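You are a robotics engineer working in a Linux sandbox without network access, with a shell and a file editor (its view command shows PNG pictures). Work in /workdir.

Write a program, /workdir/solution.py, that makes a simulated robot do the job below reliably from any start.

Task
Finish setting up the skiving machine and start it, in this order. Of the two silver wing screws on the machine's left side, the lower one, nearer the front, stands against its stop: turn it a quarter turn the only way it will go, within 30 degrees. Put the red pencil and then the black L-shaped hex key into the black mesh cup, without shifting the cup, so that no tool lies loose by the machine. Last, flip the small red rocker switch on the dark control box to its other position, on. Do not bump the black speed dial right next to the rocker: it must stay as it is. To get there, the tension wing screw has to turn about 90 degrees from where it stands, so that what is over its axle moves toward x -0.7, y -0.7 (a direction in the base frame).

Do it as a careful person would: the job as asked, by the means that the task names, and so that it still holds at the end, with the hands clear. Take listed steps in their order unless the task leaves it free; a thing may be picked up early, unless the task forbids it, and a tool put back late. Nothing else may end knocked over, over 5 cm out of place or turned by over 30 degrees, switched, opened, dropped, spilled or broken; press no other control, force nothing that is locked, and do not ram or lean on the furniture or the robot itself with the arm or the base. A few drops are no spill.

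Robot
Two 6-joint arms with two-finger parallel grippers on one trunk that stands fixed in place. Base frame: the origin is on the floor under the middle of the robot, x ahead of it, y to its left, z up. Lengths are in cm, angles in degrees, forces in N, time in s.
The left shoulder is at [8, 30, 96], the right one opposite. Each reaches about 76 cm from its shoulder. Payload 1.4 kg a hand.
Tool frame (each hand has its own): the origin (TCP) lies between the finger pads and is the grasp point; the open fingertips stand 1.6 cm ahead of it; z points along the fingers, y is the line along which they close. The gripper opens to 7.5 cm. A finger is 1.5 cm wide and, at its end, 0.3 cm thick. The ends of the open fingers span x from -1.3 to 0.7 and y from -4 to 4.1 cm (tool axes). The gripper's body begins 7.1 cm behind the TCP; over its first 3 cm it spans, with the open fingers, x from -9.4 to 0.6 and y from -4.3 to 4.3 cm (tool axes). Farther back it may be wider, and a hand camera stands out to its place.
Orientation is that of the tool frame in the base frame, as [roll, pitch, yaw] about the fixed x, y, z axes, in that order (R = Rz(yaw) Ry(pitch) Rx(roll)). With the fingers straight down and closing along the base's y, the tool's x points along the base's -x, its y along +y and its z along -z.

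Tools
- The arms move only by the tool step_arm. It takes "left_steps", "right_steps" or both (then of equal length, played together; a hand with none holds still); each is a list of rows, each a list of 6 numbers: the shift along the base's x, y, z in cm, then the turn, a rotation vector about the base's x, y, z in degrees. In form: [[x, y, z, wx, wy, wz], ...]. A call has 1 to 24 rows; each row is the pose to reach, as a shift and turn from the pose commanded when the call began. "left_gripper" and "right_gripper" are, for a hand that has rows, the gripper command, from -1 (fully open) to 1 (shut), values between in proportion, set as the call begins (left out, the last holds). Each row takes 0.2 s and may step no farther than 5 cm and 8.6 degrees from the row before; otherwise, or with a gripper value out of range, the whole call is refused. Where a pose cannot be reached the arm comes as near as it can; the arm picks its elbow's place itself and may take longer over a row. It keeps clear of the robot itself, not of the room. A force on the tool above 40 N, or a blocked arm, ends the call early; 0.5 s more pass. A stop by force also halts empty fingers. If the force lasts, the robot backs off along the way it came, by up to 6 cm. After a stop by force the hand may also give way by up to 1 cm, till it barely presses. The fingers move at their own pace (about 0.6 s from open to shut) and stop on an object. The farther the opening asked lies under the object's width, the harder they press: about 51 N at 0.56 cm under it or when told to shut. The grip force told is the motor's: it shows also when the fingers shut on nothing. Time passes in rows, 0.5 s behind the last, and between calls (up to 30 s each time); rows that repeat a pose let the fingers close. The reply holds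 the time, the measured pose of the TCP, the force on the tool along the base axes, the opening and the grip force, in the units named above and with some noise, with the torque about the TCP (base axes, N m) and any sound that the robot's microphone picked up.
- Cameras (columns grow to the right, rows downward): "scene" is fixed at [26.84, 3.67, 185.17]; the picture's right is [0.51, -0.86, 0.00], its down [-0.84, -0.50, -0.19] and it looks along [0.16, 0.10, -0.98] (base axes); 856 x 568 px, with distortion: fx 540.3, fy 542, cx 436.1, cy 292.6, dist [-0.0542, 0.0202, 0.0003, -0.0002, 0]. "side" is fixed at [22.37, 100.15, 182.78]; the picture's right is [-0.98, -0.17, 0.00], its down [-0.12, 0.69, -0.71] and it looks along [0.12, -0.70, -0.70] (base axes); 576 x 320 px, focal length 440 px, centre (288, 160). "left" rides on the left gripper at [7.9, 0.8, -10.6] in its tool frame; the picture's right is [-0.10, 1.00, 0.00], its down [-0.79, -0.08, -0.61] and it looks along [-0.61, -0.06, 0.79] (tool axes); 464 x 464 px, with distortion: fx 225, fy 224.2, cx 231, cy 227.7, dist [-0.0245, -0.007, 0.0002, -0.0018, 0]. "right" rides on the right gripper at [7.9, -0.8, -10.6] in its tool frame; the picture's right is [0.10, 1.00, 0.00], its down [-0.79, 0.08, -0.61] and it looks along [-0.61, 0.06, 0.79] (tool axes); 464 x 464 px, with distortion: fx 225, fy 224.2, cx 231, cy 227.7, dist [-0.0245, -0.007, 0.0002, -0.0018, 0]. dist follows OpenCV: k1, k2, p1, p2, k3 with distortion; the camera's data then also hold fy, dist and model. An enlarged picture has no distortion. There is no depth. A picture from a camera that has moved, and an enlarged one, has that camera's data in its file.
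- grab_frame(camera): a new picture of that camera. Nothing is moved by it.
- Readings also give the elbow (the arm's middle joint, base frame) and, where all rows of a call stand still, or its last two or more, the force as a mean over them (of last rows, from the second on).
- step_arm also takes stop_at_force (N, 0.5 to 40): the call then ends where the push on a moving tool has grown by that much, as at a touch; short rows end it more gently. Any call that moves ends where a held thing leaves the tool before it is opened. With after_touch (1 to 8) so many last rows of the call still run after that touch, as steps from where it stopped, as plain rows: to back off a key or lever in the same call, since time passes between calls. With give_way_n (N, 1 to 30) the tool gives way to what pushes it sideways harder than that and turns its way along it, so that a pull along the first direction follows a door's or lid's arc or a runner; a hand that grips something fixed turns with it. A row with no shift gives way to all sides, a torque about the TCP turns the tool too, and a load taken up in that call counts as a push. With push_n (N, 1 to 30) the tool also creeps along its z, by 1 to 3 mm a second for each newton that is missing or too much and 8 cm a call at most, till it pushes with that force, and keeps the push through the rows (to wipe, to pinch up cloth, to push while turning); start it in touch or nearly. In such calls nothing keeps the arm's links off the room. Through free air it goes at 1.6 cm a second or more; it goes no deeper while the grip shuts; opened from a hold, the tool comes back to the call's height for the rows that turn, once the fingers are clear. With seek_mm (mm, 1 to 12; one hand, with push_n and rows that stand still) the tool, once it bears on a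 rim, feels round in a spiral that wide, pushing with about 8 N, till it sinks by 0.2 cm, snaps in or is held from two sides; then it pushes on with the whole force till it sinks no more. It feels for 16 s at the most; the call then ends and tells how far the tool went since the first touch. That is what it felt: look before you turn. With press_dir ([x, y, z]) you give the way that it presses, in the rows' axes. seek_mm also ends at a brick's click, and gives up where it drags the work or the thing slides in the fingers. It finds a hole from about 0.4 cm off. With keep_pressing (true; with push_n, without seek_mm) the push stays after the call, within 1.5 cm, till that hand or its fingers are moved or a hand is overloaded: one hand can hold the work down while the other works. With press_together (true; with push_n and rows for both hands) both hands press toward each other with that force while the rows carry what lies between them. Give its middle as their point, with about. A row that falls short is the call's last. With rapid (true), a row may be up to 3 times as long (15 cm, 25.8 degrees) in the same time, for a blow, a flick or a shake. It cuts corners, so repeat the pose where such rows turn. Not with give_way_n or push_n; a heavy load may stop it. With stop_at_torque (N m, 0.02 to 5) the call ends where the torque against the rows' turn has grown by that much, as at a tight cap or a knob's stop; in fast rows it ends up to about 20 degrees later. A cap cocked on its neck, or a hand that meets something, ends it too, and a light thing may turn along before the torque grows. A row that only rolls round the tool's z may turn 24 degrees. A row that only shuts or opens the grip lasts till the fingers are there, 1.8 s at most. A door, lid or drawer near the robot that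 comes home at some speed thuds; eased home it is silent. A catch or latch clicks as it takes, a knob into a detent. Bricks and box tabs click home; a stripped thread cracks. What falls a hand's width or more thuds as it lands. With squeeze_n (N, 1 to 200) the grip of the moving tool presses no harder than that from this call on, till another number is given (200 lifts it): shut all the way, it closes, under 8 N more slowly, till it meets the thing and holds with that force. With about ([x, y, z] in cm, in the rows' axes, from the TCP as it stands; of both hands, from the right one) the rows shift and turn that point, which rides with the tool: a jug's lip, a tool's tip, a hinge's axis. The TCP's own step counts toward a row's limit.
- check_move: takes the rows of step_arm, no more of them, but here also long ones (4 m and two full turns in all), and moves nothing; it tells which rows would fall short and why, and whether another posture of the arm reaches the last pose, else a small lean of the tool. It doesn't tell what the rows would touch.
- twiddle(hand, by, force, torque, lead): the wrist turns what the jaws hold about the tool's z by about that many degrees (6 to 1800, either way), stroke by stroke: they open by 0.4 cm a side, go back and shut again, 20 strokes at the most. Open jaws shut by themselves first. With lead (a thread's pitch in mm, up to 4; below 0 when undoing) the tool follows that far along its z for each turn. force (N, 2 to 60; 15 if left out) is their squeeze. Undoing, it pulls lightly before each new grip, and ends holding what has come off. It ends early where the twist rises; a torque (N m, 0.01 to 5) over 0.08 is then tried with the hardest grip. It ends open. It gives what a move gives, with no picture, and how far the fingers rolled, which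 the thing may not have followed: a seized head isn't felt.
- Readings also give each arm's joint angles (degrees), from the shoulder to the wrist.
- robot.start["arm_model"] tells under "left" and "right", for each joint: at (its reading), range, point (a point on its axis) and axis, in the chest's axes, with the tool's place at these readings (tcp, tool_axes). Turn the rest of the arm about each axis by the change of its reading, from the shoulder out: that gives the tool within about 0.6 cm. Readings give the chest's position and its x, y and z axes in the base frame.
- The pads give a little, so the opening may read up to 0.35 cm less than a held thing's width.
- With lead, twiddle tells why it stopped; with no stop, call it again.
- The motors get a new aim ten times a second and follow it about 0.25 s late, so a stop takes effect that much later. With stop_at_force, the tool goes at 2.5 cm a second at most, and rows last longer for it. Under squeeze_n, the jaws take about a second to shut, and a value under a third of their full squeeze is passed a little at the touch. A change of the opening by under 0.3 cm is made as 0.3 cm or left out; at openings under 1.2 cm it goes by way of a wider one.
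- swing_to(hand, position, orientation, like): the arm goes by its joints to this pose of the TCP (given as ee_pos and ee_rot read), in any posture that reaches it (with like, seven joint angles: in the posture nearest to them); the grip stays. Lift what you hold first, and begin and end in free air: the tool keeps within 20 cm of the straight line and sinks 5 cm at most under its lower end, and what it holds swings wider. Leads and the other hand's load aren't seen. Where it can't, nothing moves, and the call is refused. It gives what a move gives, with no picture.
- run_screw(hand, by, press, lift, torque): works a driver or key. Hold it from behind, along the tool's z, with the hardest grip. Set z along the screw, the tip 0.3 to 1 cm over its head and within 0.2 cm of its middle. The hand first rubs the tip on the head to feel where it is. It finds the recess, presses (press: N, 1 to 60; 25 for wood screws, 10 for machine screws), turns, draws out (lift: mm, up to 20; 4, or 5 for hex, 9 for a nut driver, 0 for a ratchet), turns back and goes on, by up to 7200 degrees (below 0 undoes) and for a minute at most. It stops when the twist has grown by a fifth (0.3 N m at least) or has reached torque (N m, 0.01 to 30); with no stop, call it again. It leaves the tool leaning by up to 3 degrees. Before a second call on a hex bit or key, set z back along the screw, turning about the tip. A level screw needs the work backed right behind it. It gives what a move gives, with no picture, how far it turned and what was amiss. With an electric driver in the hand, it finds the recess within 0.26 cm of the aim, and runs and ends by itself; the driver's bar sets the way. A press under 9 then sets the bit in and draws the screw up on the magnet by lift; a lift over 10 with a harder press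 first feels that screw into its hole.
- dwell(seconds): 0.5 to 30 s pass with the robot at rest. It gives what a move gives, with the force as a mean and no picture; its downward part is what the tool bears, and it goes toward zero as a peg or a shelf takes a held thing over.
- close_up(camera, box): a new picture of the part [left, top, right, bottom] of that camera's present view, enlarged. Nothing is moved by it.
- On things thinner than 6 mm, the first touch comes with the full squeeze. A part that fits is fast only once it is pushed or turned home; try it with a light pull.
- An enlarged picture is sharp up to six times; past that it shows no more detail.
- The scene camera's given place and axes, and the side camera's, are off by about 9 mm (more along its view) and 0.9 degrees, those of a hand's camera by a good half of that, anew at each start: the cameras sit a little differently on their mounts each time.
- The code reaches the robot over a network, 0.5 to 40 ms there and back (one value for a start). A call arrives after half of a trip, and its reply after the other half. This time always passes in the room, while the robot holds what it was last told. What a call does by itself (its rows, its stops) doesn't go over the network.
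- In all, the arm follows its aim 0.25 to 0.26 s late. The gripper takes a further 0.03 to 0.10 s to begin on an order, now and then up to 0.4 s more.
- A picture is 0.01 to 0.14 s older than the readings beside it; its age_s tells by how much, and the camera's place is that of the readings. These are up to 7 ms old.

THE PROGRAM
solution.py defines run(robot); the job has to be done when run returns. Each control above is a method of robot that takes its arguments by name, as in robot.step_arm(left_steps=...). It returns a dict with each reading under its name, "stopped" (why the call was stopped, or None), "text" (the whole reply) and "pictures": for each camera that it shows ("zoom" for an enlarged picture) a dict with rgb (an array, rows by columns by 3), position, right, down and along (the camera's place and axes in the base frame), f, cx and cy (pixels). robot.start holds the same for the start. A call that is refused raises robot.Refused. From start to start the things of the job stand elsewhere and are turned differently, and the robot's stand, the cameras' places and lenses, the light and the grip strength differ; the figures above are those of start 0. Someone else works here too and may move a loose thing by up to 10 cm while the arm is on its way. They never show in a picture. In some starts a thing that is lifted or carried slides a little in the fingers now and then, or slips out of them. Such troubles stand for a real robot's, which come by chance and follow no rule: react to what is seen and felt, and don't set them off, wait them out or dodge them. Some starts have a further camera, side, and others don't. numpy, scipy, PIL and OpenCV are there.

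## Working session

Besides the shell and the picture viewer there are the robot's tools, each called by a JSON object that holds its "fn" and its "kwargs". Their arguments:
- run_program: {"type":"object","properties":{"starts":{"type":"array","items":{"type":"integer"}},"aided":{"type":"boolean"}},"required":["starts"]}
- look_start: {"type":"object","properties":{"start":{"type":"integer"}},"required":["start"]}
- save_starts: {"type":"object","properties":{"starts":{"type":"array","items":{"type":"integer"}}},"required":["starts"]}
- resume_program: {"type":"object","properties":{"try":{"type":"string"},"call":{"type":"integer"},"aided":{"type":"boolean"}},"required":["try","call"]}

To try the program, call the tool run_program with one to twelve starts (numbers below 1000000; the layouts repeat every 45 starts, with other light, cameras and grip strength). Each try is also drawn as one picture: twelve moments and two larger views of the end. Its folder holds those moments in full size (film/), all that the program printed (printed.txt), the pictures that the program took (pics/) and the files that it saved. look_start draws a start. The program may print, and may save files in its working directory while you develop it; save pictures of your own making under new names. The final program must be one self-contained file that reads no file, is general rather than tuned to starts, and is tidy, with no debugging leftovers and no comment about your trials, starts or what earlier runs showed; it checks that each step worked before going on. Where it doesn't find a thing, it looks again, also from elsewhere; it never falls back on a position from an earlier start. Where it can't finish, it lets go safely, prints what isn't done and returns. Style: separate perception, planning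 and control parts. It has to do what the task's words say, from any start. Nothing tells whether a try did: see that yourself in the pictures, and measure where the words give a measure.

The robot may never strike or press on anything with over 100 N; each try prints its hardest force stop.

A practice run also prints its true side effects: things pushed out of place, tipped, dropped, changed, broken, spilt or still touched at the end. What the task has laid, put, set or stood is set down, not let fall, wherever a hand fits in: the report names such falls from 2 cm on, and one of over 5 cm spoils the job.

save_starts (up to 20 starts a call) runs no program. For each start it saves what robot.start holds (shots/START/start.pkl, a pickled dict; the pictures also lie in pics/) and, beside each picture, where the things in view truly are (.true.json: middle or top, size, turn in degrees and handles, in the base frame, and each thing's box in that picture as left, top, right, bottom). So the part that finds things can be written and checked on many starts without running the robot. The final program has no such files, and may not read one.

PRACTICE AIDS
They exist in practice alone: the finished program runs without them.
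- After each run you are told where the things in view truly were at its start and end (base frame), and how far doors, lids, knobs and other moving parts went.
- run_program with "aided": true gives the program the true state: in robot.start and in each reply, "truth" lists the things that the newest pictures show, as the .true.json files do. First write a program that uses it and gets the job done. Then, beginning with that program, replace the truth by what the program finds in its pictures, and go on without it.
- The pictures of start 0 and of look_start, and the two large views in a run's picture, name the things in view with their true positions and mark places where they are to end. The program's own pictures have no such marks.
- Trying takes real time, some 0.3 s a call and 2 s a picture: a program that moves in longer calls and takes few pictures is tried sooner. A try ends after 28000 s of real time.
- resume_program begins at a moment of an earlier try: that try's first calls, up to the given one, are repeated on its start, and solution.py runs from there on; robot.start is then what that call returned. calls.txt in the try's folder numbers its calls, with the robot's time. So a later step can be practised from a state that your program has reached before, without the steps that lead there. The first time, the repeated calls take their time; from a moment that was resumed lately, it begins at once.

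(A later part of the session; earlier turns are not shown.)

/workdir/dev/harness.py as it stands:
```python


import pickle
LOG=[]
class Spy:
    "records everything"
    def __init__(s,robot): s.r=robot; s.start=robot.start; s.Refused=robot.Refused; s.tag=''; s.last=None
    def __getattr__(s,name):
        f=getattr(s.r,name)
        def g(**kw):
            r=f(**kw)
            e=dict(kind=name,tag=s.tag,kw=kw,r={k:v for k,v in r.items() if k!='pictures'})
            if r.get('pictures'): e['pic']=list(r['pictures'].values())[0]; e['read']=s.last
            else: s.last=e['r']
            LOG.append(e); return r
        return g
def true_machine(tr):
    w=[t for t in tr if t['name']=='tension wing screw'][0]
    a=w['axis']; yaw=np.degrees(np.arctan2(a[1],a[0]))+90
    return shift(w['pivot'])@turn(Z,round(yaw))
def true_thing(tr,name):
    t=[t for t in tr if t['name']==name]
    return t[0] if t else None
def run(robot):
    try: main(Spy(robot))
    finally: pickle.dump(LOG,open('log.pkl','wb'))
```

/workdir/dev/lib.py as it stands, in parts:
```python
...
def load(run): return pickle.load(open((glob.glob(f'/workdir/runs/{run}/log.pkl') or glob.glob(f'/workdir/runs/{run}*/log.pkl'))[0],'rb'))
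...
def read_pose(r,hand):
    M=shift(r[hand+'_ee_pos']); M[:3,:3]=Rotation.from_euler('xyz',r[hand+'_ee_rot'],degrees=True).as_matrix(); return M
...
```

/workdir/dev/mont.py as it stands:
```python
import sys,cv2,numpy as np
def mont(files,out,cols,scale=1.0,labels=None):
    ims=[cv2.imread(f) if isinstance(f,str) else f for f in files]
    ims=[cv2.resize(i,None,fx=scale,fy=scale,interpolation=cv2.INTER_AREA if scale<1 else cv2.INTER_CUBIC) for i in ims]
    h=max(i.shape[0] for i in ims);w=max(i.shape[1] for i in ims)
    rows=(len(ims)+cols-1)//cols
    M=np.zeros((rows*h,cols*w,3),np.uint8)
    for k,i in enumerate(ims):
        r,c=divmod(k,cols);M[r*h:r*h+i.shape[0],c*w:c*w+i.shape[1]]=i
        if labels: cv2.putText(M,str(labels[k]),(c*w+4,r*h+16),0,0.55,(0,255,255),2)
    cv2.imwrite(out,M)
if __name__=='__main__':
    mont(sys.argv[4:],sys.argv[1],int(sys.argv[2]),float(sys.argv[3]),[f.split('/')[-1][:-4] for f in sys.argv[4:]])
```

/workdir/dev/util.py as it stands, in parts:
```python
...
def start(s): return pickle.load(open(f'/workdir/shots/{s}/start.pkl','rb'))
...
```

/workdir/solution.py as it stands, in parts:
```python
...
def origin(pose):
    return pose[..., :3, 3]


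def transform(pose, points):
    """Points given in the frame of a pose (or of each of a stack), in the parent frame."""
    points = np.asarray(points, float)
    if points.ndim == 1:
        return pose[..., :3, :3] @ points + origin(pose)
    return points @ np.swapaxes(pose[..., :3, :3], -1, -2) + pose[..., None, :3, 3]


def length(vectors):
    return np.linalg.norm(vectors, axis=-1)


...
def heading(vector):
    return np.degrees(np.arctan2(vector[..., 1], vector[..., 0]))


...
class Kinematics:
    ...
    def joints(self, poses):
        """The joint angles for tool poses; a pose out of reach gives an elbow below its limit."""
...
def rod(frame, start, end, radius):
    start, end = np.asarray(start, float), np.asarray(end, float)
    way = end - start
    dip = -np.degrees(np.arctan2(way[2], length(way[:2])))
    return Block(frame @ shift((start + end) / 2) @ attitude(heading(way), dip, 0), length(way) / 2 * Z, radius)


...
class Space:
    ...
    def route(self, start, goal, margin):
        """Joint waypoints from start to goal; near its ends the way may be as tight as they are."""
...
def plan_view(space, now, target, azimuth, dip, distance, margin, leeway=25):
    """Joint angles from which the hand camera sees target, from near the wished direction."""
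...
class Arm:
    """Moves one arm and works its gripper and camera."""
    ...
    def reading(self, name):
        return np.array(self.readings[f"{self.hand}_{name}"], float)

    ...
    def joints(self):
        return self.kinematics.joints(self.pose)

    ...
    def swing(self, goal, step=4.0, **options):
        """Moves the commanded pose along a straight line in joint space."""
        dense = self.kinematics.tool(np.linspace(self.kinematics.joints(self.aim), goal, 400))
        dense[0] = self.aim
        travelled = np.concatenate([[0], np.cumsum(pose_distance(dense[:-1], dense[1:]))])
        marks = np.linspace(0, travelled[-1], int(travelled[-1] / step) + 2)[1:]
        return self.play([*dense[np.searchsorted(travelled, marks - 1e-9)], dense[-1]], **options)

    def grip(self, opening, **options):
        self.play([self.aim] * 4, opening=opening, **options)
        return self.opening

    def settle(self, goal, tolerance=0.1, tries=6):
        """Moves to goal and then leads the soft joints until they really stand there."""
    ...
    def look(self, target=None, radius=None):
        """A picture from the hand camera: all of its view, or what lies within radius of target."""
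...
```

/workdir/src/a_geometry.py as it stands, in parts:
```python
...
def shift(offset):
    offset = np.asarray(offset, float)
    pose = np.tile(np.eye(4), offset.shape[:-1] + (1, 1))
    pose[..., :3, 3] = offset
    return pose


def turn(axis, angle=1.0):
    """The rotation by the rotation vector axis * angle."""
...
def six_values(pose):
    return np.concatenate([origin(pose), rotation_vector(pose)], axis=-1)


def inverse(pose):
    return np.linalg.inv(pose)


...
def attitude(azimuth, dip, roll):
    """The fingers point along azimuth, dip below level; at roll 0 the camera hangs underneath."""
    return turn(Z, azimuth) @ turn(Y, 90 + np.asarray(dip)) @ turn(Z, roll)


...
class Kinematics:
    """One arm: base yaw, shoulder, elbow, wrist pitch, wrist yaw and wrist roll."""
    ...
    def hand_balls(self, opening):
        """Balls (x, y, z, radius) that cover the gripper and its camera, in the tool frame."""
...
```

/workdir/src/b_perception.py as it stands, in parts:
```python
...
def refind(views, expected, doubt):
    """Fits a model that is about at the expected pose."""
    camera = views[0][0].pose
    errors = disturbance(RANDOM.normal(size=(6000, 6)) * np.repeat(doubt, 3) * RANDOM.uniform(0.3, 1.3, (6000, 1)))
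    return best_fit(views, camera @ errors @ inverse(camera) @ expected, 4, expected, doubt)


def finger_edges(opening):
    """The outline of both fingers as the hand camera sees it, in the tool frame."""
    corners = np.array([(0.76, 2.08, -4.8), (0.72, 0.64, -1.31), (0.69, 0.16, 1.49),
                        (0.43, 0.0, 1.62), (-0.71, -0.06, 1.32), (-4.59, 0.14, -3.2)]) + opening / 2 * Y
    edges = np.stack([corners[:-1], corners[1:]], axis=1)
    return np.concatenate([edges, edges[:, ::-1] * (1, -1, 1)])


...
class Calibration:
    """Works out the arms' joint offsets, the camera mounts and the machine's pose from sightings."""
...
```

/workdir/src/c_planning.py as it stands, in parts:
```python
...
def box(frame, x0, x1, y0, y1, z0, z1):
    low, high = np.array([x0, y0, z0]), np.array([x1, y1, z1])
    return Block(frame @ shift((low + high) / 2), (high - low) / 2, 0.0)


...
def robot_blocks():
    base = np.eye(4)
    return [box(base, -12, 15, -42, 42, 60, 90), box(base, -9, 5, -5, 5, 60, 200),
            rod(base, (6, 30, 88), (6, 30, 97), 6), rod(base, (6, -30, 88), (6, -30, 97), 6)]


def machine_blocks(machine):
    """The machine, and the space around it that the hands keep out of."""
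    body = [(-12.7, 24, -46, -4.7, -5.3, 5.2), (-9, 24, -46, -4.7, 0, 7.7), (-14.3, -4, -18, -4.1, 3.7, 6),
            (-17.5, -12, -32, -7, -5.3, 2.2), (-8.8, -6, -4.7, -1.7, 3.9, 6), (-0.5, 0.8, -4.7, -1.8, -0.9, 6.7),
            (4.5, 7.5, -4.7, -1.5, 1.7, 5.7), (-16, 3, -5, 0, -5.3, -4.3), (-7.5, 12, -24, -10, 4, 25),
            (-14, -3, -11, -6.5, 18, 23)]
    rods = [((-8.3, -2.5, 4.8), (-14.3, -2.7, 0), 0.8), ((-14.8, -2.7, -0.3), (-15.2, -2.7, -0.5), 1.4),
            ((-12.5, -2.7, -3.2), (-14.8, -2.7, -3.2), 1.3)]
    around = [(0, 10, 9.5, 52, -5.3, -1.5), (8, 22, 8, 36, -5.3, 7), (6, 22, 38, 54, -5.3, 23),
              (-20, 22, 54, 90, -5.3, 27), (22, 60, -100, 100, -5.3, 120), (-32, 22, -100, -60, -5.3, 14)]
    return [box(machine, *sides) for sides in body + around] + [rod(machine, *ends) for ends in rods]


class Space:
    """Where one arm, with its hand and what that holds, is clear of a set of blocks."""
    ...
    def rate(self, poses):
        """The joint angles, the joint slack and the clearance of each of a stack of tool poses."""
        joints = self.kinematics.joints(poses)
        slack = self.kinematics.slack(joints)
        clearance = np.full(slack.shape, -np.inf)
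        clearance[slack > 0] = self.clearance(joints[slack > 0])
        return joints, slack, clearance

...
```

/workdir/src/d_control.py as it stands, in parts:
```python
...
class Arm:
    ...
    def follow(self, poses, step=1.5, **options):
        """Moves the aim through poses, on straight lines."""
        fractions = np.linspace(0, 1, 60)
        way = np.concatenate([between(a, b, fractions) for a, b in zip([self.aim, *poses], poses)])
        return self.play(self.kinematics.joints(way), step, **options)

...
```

View /workdir/v/a.png

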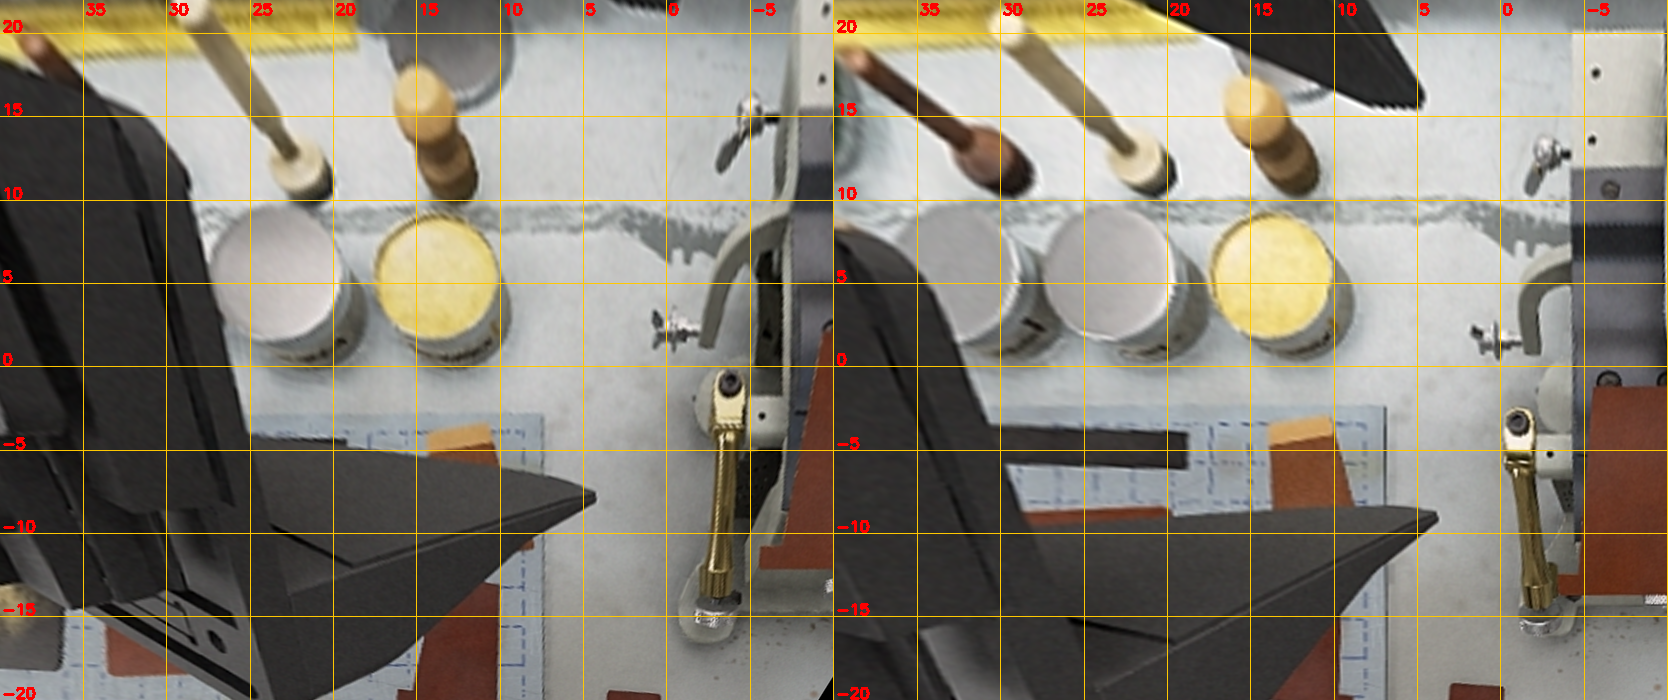

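```bash
cd /workdir/dev; sed -i 's/(0, 10, 9.5, 52, -5.3, -1.5), (8, 22, 8, 36, -5.3, 7)/(1.5, 10, 10, 52, -5.3, -2.6), (10, 22, 10, 36, -5.3, 9)/' ../src/c_planning.py; cat > t6.py <<'EOF'
from lib import *
K=Kinematics('left')
ST={'8':(0,75.9,10),'0':(45,57.2,50.1),'22':(45,43.1,71.3)}
pe=np.arange(-10,75,1.);AZ=np.arange(-14,-56,-3)
for n,(yaw,x,y) in ST.items():
    M=shift((x,y,83.3))@turn(Z,yaw)
    sp=Space(K,K.hand_balls(3.4),robot_blocks()+machine_blocks(M)+[box(np.eye(4),-100,200,-200,200,70,78.3)])
    print(n,'az  ','    '.join(f'{a:3d}' for a in AZ))
    for g in (-30,-20,-10,0,10,20,30):
        o=[]
        for az in AZ:
            P=M@shift((0,.5,0))@turn(Y,pe)@attitude(az,0,-90+g)@shift((0,0,-.9))
            q,sl,cl=sp.rate(P);ok=(sl>0)&(cl>.5)
            ph=np.degrees(np.arctan2(*np.abs((inverse(M)@P)[:,[0,2],1].T)))*np.sign((inverse(M)@P)[:,0,1]*(inverse(M)@P)[:,2,1])
            o.append(f'{ph[ok].min():3.0f}:{ph[ok].max():2.0f}' if ok.any() else '   -  ')
        print(f'  g{g:4d}',' '.join(o))
EOF
python3 t6.py
```

```text
8 az   -14    -17    -20    -23    -26    -29    -32    -35    -38    -41    -44    -47    -50    -53
  g -30    -      -      -      -      -      -      -      -      -      -      -      -      -      -  
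  g -20  31:50  32:51  35:51  38:51  41:51  45:50  49:49    -      -      -      -      -      -      -  
  g -10  35:45  35:46  34:45  33:45  28:43  28:43  32:40  37:38    -      -      -      -      -      -  
  g   0  39:41  38:41  37:40  34:39  16:37  15:35  13:33   8:29   7:24    -      -      -      -      -  
  g  10    -      -      -      -    18:31  15:28  12:26  -4:21  -4:16    -      -      -      -      -  
  g  20    -      -      -    19:20  17:25  14:22   9:18  -6:14  -8: 8  -8:-0    -      -      -      -  
  g  30    -      -      -    18:21  15:18  10:14  -5:11  -8: 7 -10: 1 -10:-7    -      -      -      -  
0 az   -14    -17    -20    -23    -26    -29    -32    -35    -38    -41    -44    -47    -50    -53
  g -30    -      -      -      -      -      -      -      -      -      -      -      -      -      -  
  g -20    -      -      -      -      -      -      -      -      -      -      -      -      -      -  
  g -10  35:76  35:77  34:77  33:78  28:78  28:79  32:79  37:80  43:80  51:81  58:76    -      -      -  
  g   0  39:74  38:74  37:74  34:74  16:74  15:74  13:74   8:74   7:74  18:74  28:74  45:73    -      -  
  g  10  42:72  40:71  39:71  35:70  18:70  15:69  12:69  -4:68  -4:68  22:67  44:67  57:67  63:66    -  
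  g  20  44:69  42:68  39:67  19:66  17:65  14:64   9:63  -6:62  -8:61  -8:61  -9:28 -10:12 -11: 4    -  
  g  30  45:66  41:64  35:63  18:61  15:60  10:58  -5:57  -8:56 -10:54 -10:53 -11:52 -12:37 -13:26 -14:17
22 az   -14    -17    -20    -23    -26    -29    -32    -35    -38    -41    -44    -47    -50    -53
  g -30  39:82  43:84  45:85  49:87  52:88  57:90 -90:89 -90:89 -89:90 -89:90 -89:90  83:90    -      -  
  g -20  31:79  32:80  35:81  38:82  41:83  45:84  49:85  54:86  59:85  64:82    -      -      -      -  
  g -10  35:76  35:77  34:77  33:78  28:78  28:79  32:78  37:77  43:75  51:74  58:71    -      -      -  
  g   0  39:74  38:74  37:74  34:74  16:74  15:72  13:71   8:69   7:67  18:64  28:61  45:58    -      -  
  g  10  42:72  40:71  39:71  35:69  18:68  15:65  12:64  -4:61  -4:59  22:55  44:52    -      -      -  
  g  20  44:69  42:67  39:65  19:63  17:61  14:59   9:56  -6:53  -8:50  -8:47  -9:28 -10:12 -11: 4    -  
  g  30  45:65  41:62  35:60  18:57  15:55  10:51  -5:49  -8:46 -10:42 -10:38 -11:34 -12:30 -13:25 -14:17
```

```bash
cd /workdir; python3 - <<'EOF'
import pickle,numpy as np
L=pickle.load(open('dev/lines0.pkl','rb'))
E=np.array([(l['B'],l['A']) if l['pol']>0 else (l['A'],l['B']) for l in L if abs(l['pol'])>.7])-(0,0,83.3)
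open('dev/model0.py','w').write('MACHINE_EDGES=np.array('+str(np.round(E,2).tolist())+')\n')
EOF
cat > dev/common.py <<'EOF'
class Dev:
    def __init__(s,robot):
        s.robot=robot; rd=dict(robot.start); s.L,s.R=Arm(robot,'left',rd),Arm(robot,'right',rd); s.truth=list(robot.start['truth'])
        for A in (s.L,s.R):
            A.follow([shift(7*Z)@A.aim],step=3); A.swing(np.array([0,-10,68,78,90,0.]))
        for k,yaw in enumerate((35,-15)):
            s.L.swing(np.array([yaw,12,46,78,90,0.])); s.shot(f'sv{k}',s.L); s.shot(f'svz{k}',s.L,transform(s.L.pose,(-3,0,50)),35)
        s.M0=true_machine(s.truth); s.cup=np.array(true_thing(s.truth,'pen pot')['centre']); s.yaw=heading(s.M0[:3,0])
        LOG.append(dict(kind='M',M=s.M0,tag='M',cup=s.cup)); s.cal=Calibration([s.L,s.R],s.M0); s.n={s.L:0,s.R:0}
    def shot(s,tag,arm,X=None,r=None,**kw):
        s.robot.tag=tag; p=arm.look(X,r,**kw); s.robot.tag=''; s.truth=list(LOG[-1]['r'].get('truth') or [])+s.truth; LOG[-1]['camera']=arm.camera; LOG[-1]['machine']=getattr(getattr(s,'cal',None),'machine',None); return p
    def space(s,A,M=None,opening=None):
        M=s.cal.machine if M is None else M; c=s.cup
        return Space(A.kinematics,A.hand_balls(opening),robot_blocks()+machine_blocks(M)+[box(M,-100,200,-200,200,-15,-5),box(M,-27,-17,-57,-44,-5,2),rod(np.eye(4),c-5*Z,c+2*Z,5.5)])
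    def go(s,A,q,margin=2.5):
        if q is None: print('no pose'); return False
        w=s.space(A).route(A.joints,q,margin)
        if w is None: print('no route'); return False
        for x in w: A.swing(x)
        return True
    def view(s,A,X,az,dip,D,margin=3,**kw): return s.go(A,plan_view(s.space(A),A.joints,X,az,dip,D,margin,**kw))
    def fingers(s,A,tag):
        p=s.shot(tag,A,transform(A.pose,(0,0,-1.5)),7.5,hide_fingers=False)
        f=refind([(p,finger_edges(A.opening))],A.pose,(.45,.3))
        if f.share>.5: s.cal.add(A,f,True)
        return f
    def sight(s,A,tag,X,r,doubt):
        P=[s.shot(tag,A,X,r),s.shot(tag+'f',A)]
        f=refind([(p,MACHINE_EDGES) for p in P],s.cal.machine,doubt); d=six_values(inverse(s.cal.machine)@f.pose)
        if f.share>.3: s.cal.add(A,f)
        print(f'{tag} {f.share:.2f} {length(d[:3]):.2f}cm {length(d[3:]):.1f}d',end=' | ')
        return f
    def calibrate(s,A,views):
        for k,(X,az,dip,D,r) in enumerate(views):
            X=transform(s.cal.machine,X)
            if s.view(A,X,s.yaw+az,dip,D,margin=5 if k<2 else 3):
                s.fingers(A,f'f{A.hand[0]}{k}'); s.sight(A,f'{A.hand[0]}{k}',X,r,(1.2,3.5) if k==0 else (.8,1.5))
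        print(A.kinematics.offsets.round(1),six_values(inverse(s.M0)@s.cal.machine).round(2))
    def now(s,A,tag):
        s.shot(tag,A,origin(s.cal.machine),4); t=true_thing(LOG[-1]['r']['truth'],'tension wing screw')
        return round(t['now']+180,1) if t else None
LEFT_VIEWS=(((-4,-14,5),-25,35,45,28),((-4,-4,2),-45,30,30,17),((-1,-1,0),-85,15,18,8))
EOF
cat > dev/e5.py <<'EOF'
def main(robot):
    D=Dev(robot);L=D.L
    D.calibrate(L,LEFT_VIEWS); D.shot('axial0',L,origin(D.cal.machine),2.5)
    L.grip(3.4)
    def P(M,pe,g=0,az=-32,back=0): return M@shift((0,.55,0))@turn(Y,pe)@attitude(az,0,-90+g)@shift((0,0,-.9-back))
    M=D.cal.machine
    D.go(L,L.kinematics.joints(P(M,31,back=4))); L.settle(P(M,31,back=4))
    M=D.sight(L,'pre',transform(M,(-2,-2,1)),8,(.4,.8)).pose
    for k in range(5):
        L.follow([P(M,31,back=1.5),P(M,31)],step=1,stop_at_force=None) if False else L.follow([P(M,31)],step=1)
        L.settle(P(M,31))
        if k==0:
            f=D.sight(L,'at',transform(M,(-2,-2,1)),8,(.3,.6)); print('tool in machine',six_values(inverse(P(f.pose,31))@L.pose).round(2)); M=f.pose; L.settle(P(M,31))
        a=D.now(L,f'o{k}'); f0=L.reading('force')
        w=L.grip(0,squeeze_n=15); L.grip(0); b=D.now(L,f'g{k}'); f1=L.reading('force'); w=L.opening
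        L.follow([P(M,pe) for pe in np.linspace(31,13,5)[1:]],step=1.5); c=D.now(L,f's{k}')
        print(k,a,b,c,'w',w,L.opening,'F',f0,f1,L.reading('force'),L.reading('wrist_torque'),'err',six_values(inverse(P(M,13))@L.pose).round(1))
        L.grip(3.4); L.follow([P(M,pe) for pe in np.linspace(13,31,5)[1:]],step=2.5)
    L.follow([P(M,31,back=5)]); L.grip(7.5)
    X=origin(D.cal.machine); D.view(L,X,D.yaw-85,15,18); D.shot('axial1w',L,X,8); print(D.now(L,'axial1'))
    D.go(L,np.array([-10,-10,68,78,90,0.]))
    D.calibrate(D.R,(((-6,-20,3),20,35,45,28),((-12,-12,0),0,40,32,18),((-12,-25,0),50,35,35,22)))
    X=transform(D.cal.machine,(-22,-49,0))
    for k in range(2):
        if D.view(D.R,X,heading(X-D.R.kinematics.base)+k*30,45,28-8*k): D.shot(f'b{k}',D.R,X,12); D.shot(f'bf{k}',D.R)
EOF
cat > mk.sh <<'EOF'
#!/bin/sh
# mk.sh PARTS...: library + harness + dev parts -> solution.py
cd /workdir; cat src/*.py dev/harness.py $(for p in "$@"; do echo dev/$p.py; done) > solution.py; python3 -m py_compile solution.py
EOF
./mk.sh model0 common e5
```

```text
(no output)
```

{"fn": "run_program", "kwargs": {"starts": [8], "aided": true}}

```text
start 8: the program ran to its end; ended at 152 s after 126 calls; force stops 0; side effects: none; picture: runs/010_start8/film.png
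truly, at the start (base frame, cm): tension wing screw middle [75.9, 9.5, 83.3], turned to -180.0 degrees (shut -180.0, open 180.0); pencil middle [44.4, -12.9, 78.4], turned -19.0 degrees; pen pot middle [44.4, -35.7, 82.9], turned 41.0 degrees; hex key middle [22.4, -19.7, 78.2], turned -44.0 degrees; skiver switch middle [53.2, -37.3, 83.1], turned to 9.0 degrees (shut 9.0, open -9.0); speed dial middle [53.0, -42.4, 83.4], turned to -45.0 degrees (shut -45.0, open 45.0); brown leather middle [46.4, 22.8, 78.4], turned to -0.0 degrees (shut 0.0, open 80.0); tan leather pocket middle [49.5, 23.0, 78.4], turned -86.0 degrees; brown leather middle [52.5, 23.2, 78.4], turned to -0.0 degrees (shut 0.0, open 80.0); brown leather middle [56.5, 23.9, 78.4], turned to -0.0 degrees (shut 0.0, open 80.0); chestnut leather pocket middle [59.5, 23.5, 78.4], turned -97.0 degrees; chestnut trial strip middle [51.0, 12.5, 78.1], turned -94.0 degrees; brown leather middle [62.5, 23.1, 78.4], turned to -0.0 degrees (shut 0.0, open 80.0); gridded work mat middle [59.5, 43.5, 78.1], turned -90.0 degrees; chestnut leather offcut middle [55.0, -31.8, 78.1], turned -142.0 degrees; tan back panel middle [62.8, 39.5, 78.4], turned -88.0 degrees
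truly, at the end (base frame, cm): tension wing screw middle [75.9, 9.5, 83.3], turned to -91.7 degrees (shut -180.0, open 180.0); pencil middle [44.4, -12.9, 78.4], turned -19.0 degrees; pen pot middle [44.4, -35.7, 82.9], turned 41.0 degrees; hex key middle [22.4, -19.7, 78.2], turned -44.0 degrees; skiver switch middle [53.2, -37.3, 83.1], turned to 9.0 degrees (shut 9.0, open -9.0); speed dial middle [53.0, -42.4, 83.4], turned to -45.0 degrees (shut -45.0, open 45.0); chestnut leather offcut middle [55.0, -31.8, 78.1], turned -142.0 degrees; burnishing wheel middle [63.0, -55.8, 87.5], turned to 0.0 degrees (shut 0.0, open 360.0); hand wheel middle [70.0, -32.0, 84.6], turned to 0.0 degrees (shut 0.0, open 360.0); spindle feed knob middle [60.8, -15.5, 80.8], turned to 0.0 degrees (shut -180.0, open 180.0); burnisher switch middle [54.5, -65.0, 81.7], turned to 9.0 degrees (shut 9.0, open -9.0); skiving machine cord middle [77.5, -46.9, 78.6]; bench brush middle [46.9, -62.3, 79.8], turned -90.0 degrees; wide knurled knob middle [61.2, -9.8, 81.3], turned to 0.0 degrees (shut -180.0, open 180.0); bare spindle middle [70.0, -7.0, 84.6], turned to 0.0 degrees (shut 0.0, open 360.0); tan leather offcut middle [53.5, -4.1, 78.1], turned -60.0 degrees
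truly, parts that move: tension wing screw turns from -180 (shut) to 180 (open) degrees: -180 at the start, -180 to -91.7 on the way, -91.7 at the end; skiver switch turns from 9 (shut) to -9 (open) degrees: 9 at the start, 9 to 9 on the way, 9 at the end; speed dial turns from -45 (shut) to 45 (open) degrees: -45 at the start, -45 to -45 on the way, -45 at the end; brown leather turns from 0 (shut) to 80 (open) degrees: -0 at the start, -0 to -0 on the way, -0 at the end; brown leather turns from 0 (shut) to 80 (open) degrees: -0 at the start, -0 to -0 on the way, -0 at the end; brown leather turns from 0 (shut) to 80 (open) degrees: -0 at the start, -0 to -0 on the way, -0 at the end; brown leather turns from 0 (shut) to 80 (open) degrees: -0 at the start, -0 to -0 on the way, -0 at the end; spindle feed knob turns from -180 (shut) to 180 (open) degrees: 0 at the start, 0 to 0 on the way, 0 at the end
l0 0.52 0.71cm 0.1d | l1 0.65 0.17cm 0.2d | l2 0.50 0.45cm 0.5d | [-0.   0.2 -1.1  1.   0.2 -0.1] [ 0.31 -0.18  0.53  0.    0.    0.06]
pre 0.53 0.15cm 0.7d | at 0.43 0.21cm 0.3d | tool in machine [-0.13  0.91  0.36 -0.11 -0.06  0.15]
0 18.1 16.3 32.3 w 1.86 1.86 F [-2.2  0.2  1.8] [-4.5  1.   1.1] [ 4.7 -0.7 -0.6] [-0.07  0.16 -0.06] err [-0.2  0.   0.2 -0.8 -1.5 -0.8]
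1 30.2 29.7 46.6 w 1.86 1.86 F [-2.8  0.6 -0.8] [ 6.5 -0.3  0.9] [1.2 0.3 0.4] [-0.04  0.17 -0.06] err [ 0.1  0.  -0.1 -1.4  0.1 -0.9]
2 42.6 42.0 59.0 w 1.89 1.89 F [-4.5  0.   1.1] [-3.7 -0.3  1.4] [ 6.  -2.  -0.6] [-0.07  0.16 -0.1 ] err [-0.   0.   0.1 -0.7 -0.9 -0.7]
3 55.2 54.8 71.8 w 1.89 1.89 F [-9.5  0.2  2.5] [-7.8  0.8  1.5] [ 1.2 -0.3  0.9] [-0.03  0.19 -0.1 ] err [ 0.1  0.  -0.  -0.9 -0.4 -0.9]
4 67.0 67.7 84.0 w 1.86 1.86 F [11.7 -1.5 -4. ] [ 5.5 -0.4 -0.1] [-9.4  1.   3.3] [-0.17  0.08 -0.03] err [-0.1  0.1  0.1 -1.1 -0.8 -1. ]
88.3
r0 0.27 4.69cm 4.9d | r1 0.32 3.76cm 5.2d | r2 0.20 0.72cm 0.9d | [ 1.8 -1.1  0.3 -2.6  4.1  0.8] [0.68 0.27 0.57 0.   0.   0.95]
```

```bash
cd /workdir/dev; cat > t7.py <<'EOF'
from lib import *
L=load('010');K=Kinematics('left');cmd=None
st=pickle.load(open('../shots/8/start.pkl','rb'));cmd=read_pose(st,'left');n=0
for e in L:
    if e['kind']=='step_arm' and 'left_steps' in e['kw']:
        r=np.array(e['kw']['left_steps'][-1]);c=turn(r[3:])@cmd;c[:3,3]=origin(cmd)+r[:3];dq=K.joints(c)-K.joints(cmd);cmd=c;n+=1
        p=read_pose(e['r'],'left')
        if n<48: print(n,len(e['kw']['left_steps']),e['kw'].get('left_gripper',''),'dq',dq.round(1),'lag',(K.joints(cmd)-K.joints(p)).round(2),'xyz',(origin(p)-origin(cmd)).round(2))
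    elif e.get('tag') in('pre','at','o0','o1','g0','s0'): print(e['tag'])
EOF
python3 t7.py | sed 's/  */ /g'; python3 lib.py 010 6 0.62 at atf o0 g0 s0 o1 s1 s2 s3 s4 axial0 axial1 r0 r1 r2 b0 b1 fr0
```

```text
1 4 dq [ 0. -2.4 -12.6 15. 0. 0. ] lag [-0.17 -0.4 -0.98 0.48 -0. -0.07] xyz [-0.23 -0.1 -0.61]
2 8 dq [ -0.2 -34.4 -12.6 3. -0.4 0.3] lag [ 0.44 -0. -0.56 0.27 0.23 0.24] xyz [ 0.07 0.17 -0.24]
3 8 dq [ 35. 22. -22. 0. 0. -0.] lag [-0.06 0.04 -0.55 0.61 0.09 -0.12] xyz [ 0.1 -0.16 -0.13]
4 10 dq [-50. -0. 0. 0. -0. 0.] lag [-0.55 0.24 -0.81 0.37 -0.44 -0.25] xyz [ 0.06 -0.25 -0.2 ]
5 11 dq [ 37.8 20.1 -5.9 -11.2 -7.4 21.1] lag [ 0.07 0.79 -0.68 0.14 -0.25 0.08] xyz [-0.16 0.22 0.27]
6 7 dq [-11.4 16.8 1.4 -17.4 -15.1 -48.8] lag [-0.06 0.87 -0.34 -0.3 -0.4 -0.35] xyz [-0.23 0.08 0.56]
7 12 dq [ -7.3 20.4 2.6 -24.9 -36.1 -75.8] lag [-0.32 0.83 -0.21 0.22 -0.55 -0.28] xyz [ 0.09 -0.25 0.73]
8 6 0.09333333333333338 dq [-0. 0. -0. 0. 0. -0.] lag [-0.29 0.82 -0.35 0.34 -0.53 -0.24] xyz [ 0.08 -0.22 0.66]
9 11 dq [ -1.6 -6.2 8. -16.3 10.2 82.1] lag [-0.07 -0.96 -0.05 0.17 0.47 0.05] xyz [-0.2 -0.17 -0.98]
10 16 dq [ 2. 6.9 4.2 -14.9 20.1 114.2] lag [ 0.16 0.48 1.12 -0.99 0.35 0.5 ] xyz [0.24 0.09 1.05]
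11 3 dq [ 0.2 0.5 1.1 -1. 0.4 0.5] lag [ 0.13 0.59 0.75 -0.47 0.3 0.3 ] xyz [0.26 0.07 1.08]
pre
12 6 dq [ 1.9 17. -33.5 16.1 1.8 -0.2] lag [ 0.3 0.12 0.75 -0.34 0.62 -0.08] xyz [0.11 0.22 0.66]
13 2 dq [ 0.3 0.1 0.7 -0.3 0.6 -0.1] lag [ 0.17 0.23 -0.15 0.41 0.43 -0.23] xyz [0.07 0.1 0.35]
14 2 dq [-0.1 0.1 -0.9 0.7 -0.2 -0.2] lag [ 0.05 0.73 -1.68 1.43 0.17 -0.43] xyz [0.01 0.03 0.11]
15 2 dq [-0.1 0.5 -1.5 1. -0.3 -0.2] lag [-0.02 0.53 -0.63 0.54 -0.05 -0.6 ] xyz [ 0.09 -0.02 0.37]
16 2 dq [-0.1 -0.2 1.1 -0.9 -0.2 -0.2] lag [-0.05 -1.34 4.26 -2.29 -0.19 -0.14] xyz [ 0.28 -0.05 0.84]
17 2 dq [-0. -1.9 4.9 -2.8 -0.1 0.5] lag [-0.06 -0.31 0.02 1.25 -0.17 -0.22] xyz [ 0.17 -0.05 0.02]
at
18 2 dq [-0.1 -0.3 -1.5 1.7 -0.1 0.1] lag [-0.12 -0.68 -0.55 1.26 -0.35 -0.09] xyz [-0.03 -0.06 -0.87]
19 2 dq [-0.1 -0.4 -0.6 0. -0.2 0.1] lag [-0.1 0.33 -2.7 1.24 -0.37 -0.01] xyz [-0.33 -0. -1.26]
20 2 dq [ 0. 1. -2.2 -0. -0. 0.1] lag [-0.09 1.19 -2.68 0.53 -0.39 0.2 ] xyz [-0.24 0. -0.45]
21 2 dq [ 0. 0.9 0. -0.7 -0. 0.2] lag [-0.08 1.26 -1.7 0.09 -0.35 0.26] xyz [-0.09 -0.02 0.22]
22 2 dq [ 0. 0.1 1. -0.4 0. 0.1] lag [-0.05 0.64 -0.2 0.22 -0.27 0.28] xyz [ 0.14 -0.02 0.65]
o0
23 6 1.0 dq [-0. 0. -0. 0. -0. 0.] lag [-0.09 -0.26 0.31 0.4 -0.2 0.18] xyz [ 0.08 -0.07 0.01]
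24 6 1.0 dq [0. 0. 0. 0. 0. 0.] lag [-0.09 -0.26 0.31 0.4 -0.2 0.18] xyz [ 0.08 -0.07 0.01]
g0
25 7 dq [ 0.2 -4.3 21.6 -33.9 1.2 -2.4] lag [-0.26 0.25 0.12 -1.25 -1.71 -0.51] xyz [ 0.27 0.04 -0.08]
s0
26 6 0.09333333333333338 dq [ 0. -0. 0. 0. 0. 0.] lag [-0.37 0.23 0.15 -1.23 -1.91 -0.56] xyz [ 0.28 -0.05 -0.09]
27 5 dq [ -0.2 3.1 -19.9 33.8 -0.8 2.2] lag [-0.19 -0.15 1.61 -1.08 -0.16 0.38] xyz [ 0.12 -0.21 0.65]
28 2 dq [-0. 0. 0. 0. -0. 0.] lag [-0.17 -0.25 1.82 -1.18 -0.15 0.39] xyz [ 0.13 -0.2 0.65]
29 2 dq [-0.2 -0.2 1.8 -1.2 -0.2 0.4] lag [-0.21 -0.39 0.72 -0.54 -0.33 0.38] xyz [-0.02 -0.18 -0.16]
30 2 dq [-0. -0.1 -1.1 0.6 -0.2 -0. ] lag [-0.17 -0.54 -0.59 0.51 -0.38 0.37] xyz [-0.17 -0.11 -1. ]
31 2 dq [ 0. -0.2 -1.3 1.1 -0. -0. ] lag [-0.12 -0.54 -0.19 -0. -0.39 0.37] xyz [-0.13 -0.05 -0.86]
32 2 dq [ 0. 0. 0.4 -0.5 -0. -0. ] lag [-0.02 -0.66 0.22 -0. -0.34 0.33] xyz [-0.03 0.05 -0.69]
33 2 dq [ 0.1 -0.1 0.4 0. 0.1 -0. ] lag [-0.07 -0.32 -1.45 0.61 -0.34 0.25] xyz [-0.28 0.02 -1.33]
o1
34 6 1.0 dq [ 0. 0. -0. 0. 0. 0.] lag [-0.03 -0.21 -0.28 -0.34 0.02 0.29] xyz [-0.19 -0.02 -0.59]
35 6 1.0 dq [0. 0. 0. 0. 0. 0.] lag [-0.03 -0.21 -0.28 -0.34 0.02 0.29] xyz [-0.19 -0.02 -0.59]
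36 7 dq [ 0.2 -2.4 19.7 -33.8 1.1 -2.5] lag [-0.06 0.96 -0.75 -1.71 0.05 -0.28] xyz [-0.16 -0.06 0.02]
37 6 0.09333333333333338 dq [ 0. -0. 0. 0. -0. 0.] lag [-0.02 0.89 -0.66 -1.07 0.03 -0.36] xyz [-0.08 -0.02 0.23]
38 5 dq [ -0.2 3.1 -19.9 33.8 -0.8 2.2] lag [-0.13 1.6 -2.34 1.51 -0.48 0.29] xyz [ 0.06 -0.06 0.59]
39 2 dq [-0. 0. 0. 0. -0. 0.] lag [-0.13 1.61 -2.34 1.5 -0.48 0.29] xyz [ 0.06 -0.06 0.6 ]
40 2 dq [-0.1 1.6 -2.3 1.5 -0.5 0.3] lag [-0.21 1.09 -1.1 0.87 -0.44 0.22] xyz [ 0.13 -0.17 0.71]
41 2 dq [-0.1 -0.5 1.2 -0.6 0. -0.1] lag [-0.25 0.12 0.99 -0.37 -0.31 0.19] xyz [ 0.16 -0.26 0.72]
42 6 1.0 dq [ 0. 0. -0. 0. 0. -0.] lag [-0.24 -0.22 1.12 0.05 -0.31 0.09] xyz [ 0.2 -0.25 0.55]
43 6 1.0 dq [0. 0. 0. 0. 0. 0.] lag [-0.25 -0.27 1.25 -0.03 -0.37 0.18] xyz [ 0.21 -0.25 0.55]
44 8 dq [ 0.4 -4.1 21. -34.6 1.2 -2.4] lag [-0.24 0.31 -0.1 -0.94 -1.1 -0.44] xyz [ 0.13 -0.05 -0.04]
45 6 0.09333333333333338 dq [ 0. -0. 0. 0. -0. 0.] lag [-0.36 0.38 -0.19 -0.99 -1.41 -0.48] xyz [ 0.14 -0.13 -0.06]
46 5 dq [ -0.2 3.1 -19.9 33.8 -0.8 2.2] lag [-0.27 0.61 -0.21 0.33 -0.3 0.28] xyz [ 0.09 -0.28 0.64]
47 2 dq [-0. 0. 0. 0. -0. 0.] lag [-0.26 0.73 -0.48 0.51 -0.38 0.23] xyz [ 0.1 -0.25 0.63]
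```

View /workdir/v/a.png

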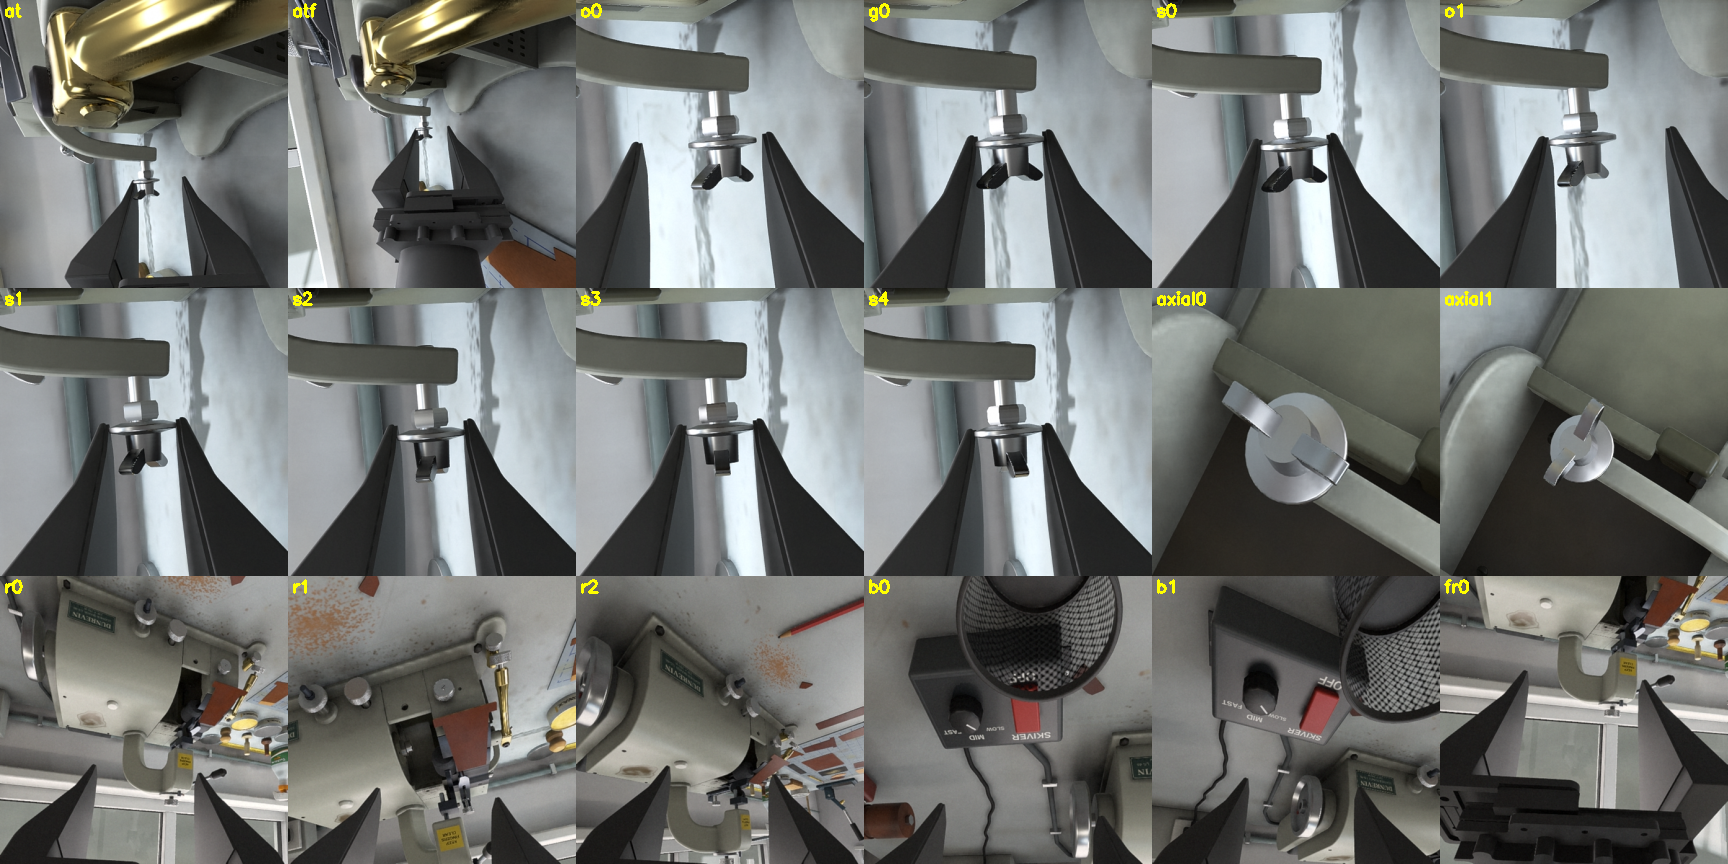

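```bash
cd /workdir/dev; cat > t7.py <<'EOF'
from lib import *
L=load('010');K=Kinematics('left');cmd=None
st=pickle.load(open('../shots/8/start.pkl','rb'));cmd=read_pose(st,'left');n=0
for e in L:
    if e['kind']=='step_arm' and 'left_steps' in e['kw']:
        r=np.array(e['kw']['left_steps'][-1]);c=turn(r[3:])@cmd;c[:3,3]=origin(cmd)+r[:3];cmd=c;n+=1
        p=read_pose(e['r'],'left');q=np.array(e['r']['left_joint angles'])[[0,1,3,4,5,6]]
        if 9<n<42: print(n,'cmd',origin(cmd).round(2),'got',origin(p).round(2),'qc',K.joints(cmd)[1:4].round(1),'q',q[1:4],'ik',K.joints(p)[1:4].round(1),e['r']['text'].split('chest axes')[1][60:160].replace('\n',' '))
EOF
python3 t7.py | sed 's/  */ /g'
```

```text
10 cmd [72.45 12.93 85.79] got [72.69 13.02 86.84] qc [69.9 56.3 -6.7] q [69.4 55.3 -5.8] ik [69.5 55.1 -5.7] 
11 cmd [72.18 12.84 84.74] got [72.44 12.91 85.82] qc [70.4 57.4 -7.7] q [69.8 56.6 -7.2] ik [69.8 56.6 -7.2] 
12 cmd [75.46 10.67 83.97] got [75.57 10.89 84.63] qc [87.4 23.9 8.4] q [86.8 24.1 8.2] ik [87.3 23.2 8.8] 
13 cmd [75.33 10.46 83.31] got [75.4 10.56 83.66] qc [87.5 24.7 8.1] q [87.1 25.1 7.5] ik [87.3 24.8 7.7] 
14 cmd [75.39 10.57 83.62] got [75.4 10.6 83.73] qc [87.6 23.8 8.8] q [87.1 25. 7.7] ik [86.9 25.5 7.4] 
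15 cmd [75.44 10.65 83.87] got [75.53 10.63 84.24] qc [88.1 22.2 9.8] q [87.4 23.2 9.1] ik [87.6 22.9 9.3] 
16 cmd [75.37 10.69 83.6 ] got [75.65 10.64 84.44] qc [87.9 23.3 9. ] q [89.1 19.4 11. ] ik [89.3 19. 11.2] 
17 cmd [75.09 10.73 83.14] got [75.26 10.68 83.16] qc [86.1 28.2 6.1] q [86.5 27.9 5.1] ik [86.4 28.2 4.9] 
18 cmd [75.24 10.81 84.11] got [75.21 10.75 83.24] qc [85.7 26.7 7.8] q [86.1 27.9 6.2] ik [86.4 27.3 6.5] 
19 cmd [75.43 10.82 84.99] got [75.1 10.82 83.73] qc [85.4 26.1 7.8] q [85.4 28.2 6.8] ik [85. 28.8 6.6] 
20 cmd [75.71 10.77 85.4 ] got [75.47 10.77 84.95] qc [86.4 24. 7.8] q [85.3 26.3 7.5] ik [85.2 26.7 7.3] 
21 cmd [75.66 10.76 84.58] got [75.57 10.74 84.8 ] qc [87.2 24. 7.1] q [86.1 25.5 7.2] ik [86. 25.7 7. ] 
22 cmd [75.51 10.77 83.9 ] got [75.65 10.75 84.55] qc [87.3 25. 6.6] q [86.9 24.8 6.6] ik [86.7 25.2 6.4] 
23 cmd [75.51 10.77 83.9 ] got [75.59 10.7 83.91] qc [87.3 25. 6.6] q [87.8 24.3 6.5] ik [87.6 24.7 6.2] 
24 cmd [75.51 10.77 83.9 ] got [75.59 10.7 83.91] qc [87.3 25. 6.6] q [87.8 24.3 6.5] ik [87.6 24.7 6.2] 
25 cmd [75.22 10.77 83.92] got [75.49 10.81 83.84] qc [ 83. 46.6 -27.2] q [ 82.7 46.6 -26.1] ik [ 82.7 46.5 -26. ] 
26 cmd [75.22 10.77 83.92] got [75.5 10.72 83.83] qc [ 83. 46.6 -27.2] q [ 82.7 46.6 -26. ] ik [ 82.8 46.4 -26. ] 
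27 cmd [75.41 10.76 84.13] got [75.53 10.55 84.78] qc [86.1 26.7 6.5] q [86.2 25.1 7.7] ik [86.2 25.1 7.6] 
28 cmd [75.41 10.76 84.13] got [75.54 10.56 84.78] qc [86.1 26.7 6.5] q [86.2 25.1 7.7] ik [86.3 24.9 7.7] 
29 cmd [75.27 10.96 83.48] got [75.25 10.78 83.32] qc [85.8 28.5 5.4] q [86.2 27.7 6. ] ik [86.2 27.8 5.9] 
30 cmd [75.43 10.94 84.29] got [75.26 10.83 83.29] qc [85.7 27.4 6. ] q [86.2 28. 5.6] ik [86.2 28. 5.5] 
31 cmd [75.57 10.87 85.13] got [75.44 10.82 84.27] qc [85.5 26.1 7.1] q [86.1 26.2 7.2] ik [86.1 26.3 7.1] 
32 cmd [75.54 10.81 84.99] got [75.51 10.86 84.3 ] qc [85.5 26.5 6.5] q [86.1 26.5 6.4] ik [86.2 26.3 6.5] 
33 cmd [75.45 10.71 84.82] got [75.17 10.73 83.49] qc [85.4 26.9 6.5] q [85.8 28.2 6.1] ik [85.7 28.4 5.9] 
34 cmd [75.45 10.71 84.82] got [75.26 10.69 84.23] qc [85.4 26.9 6.5] q [85.6 27.2 6.9] ik [85.6 27.2 6.9] 
35 cmd [75.45 10.71 84.82] got [75.26 10.69 84.23] qc [85.4 26.9 6.5] q [85.6 27.3 6.9] ik [85.6 27.2 6.9] 
36 cmd [75.22 10.77 83.92] got [75.06 10.71 83.94] qc [ 83. 46.6 -27.2] q [ 82.1 47.2 -25.5] ik [ 82. 47.3 -25.5] 
37 cmd [75.22 10.77 83.92] got [75.14 10.75 84.15] qc [ 83. 46.6 -27.2] q [ 82.1 47.2 -26.1] ik [ 82.1 47.2 -26.1] 
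38 cmd [75.41 10.76 84.13] got [75.47 10.7 84.72] qc [86.1 26.7 6.5] q [84.6 28.6 5.3] ik [84.5 29. 5. ] 
39 cmd [75.41 10.76 84.13] got [75.47 10.7 84.73] qc [86.1 26.7 6.5] q [84.6 28.6 5.3] ik [84.4 29. 5. ] 
40 cmd [75.33 10.82 83.53] got [75.46 10.65 84.24] qc [87.7 24.4 8.1] q [86.6 25.3 7.3] ik [86.6 25.5 7.2] 
41 cmd [75.29 10.93 83.42] got [75.45 10.67 84.14] qc [87.1 25.6 7.4] q [86.9 24.9 7.6] ik [87. 24.6 7.8] 
```

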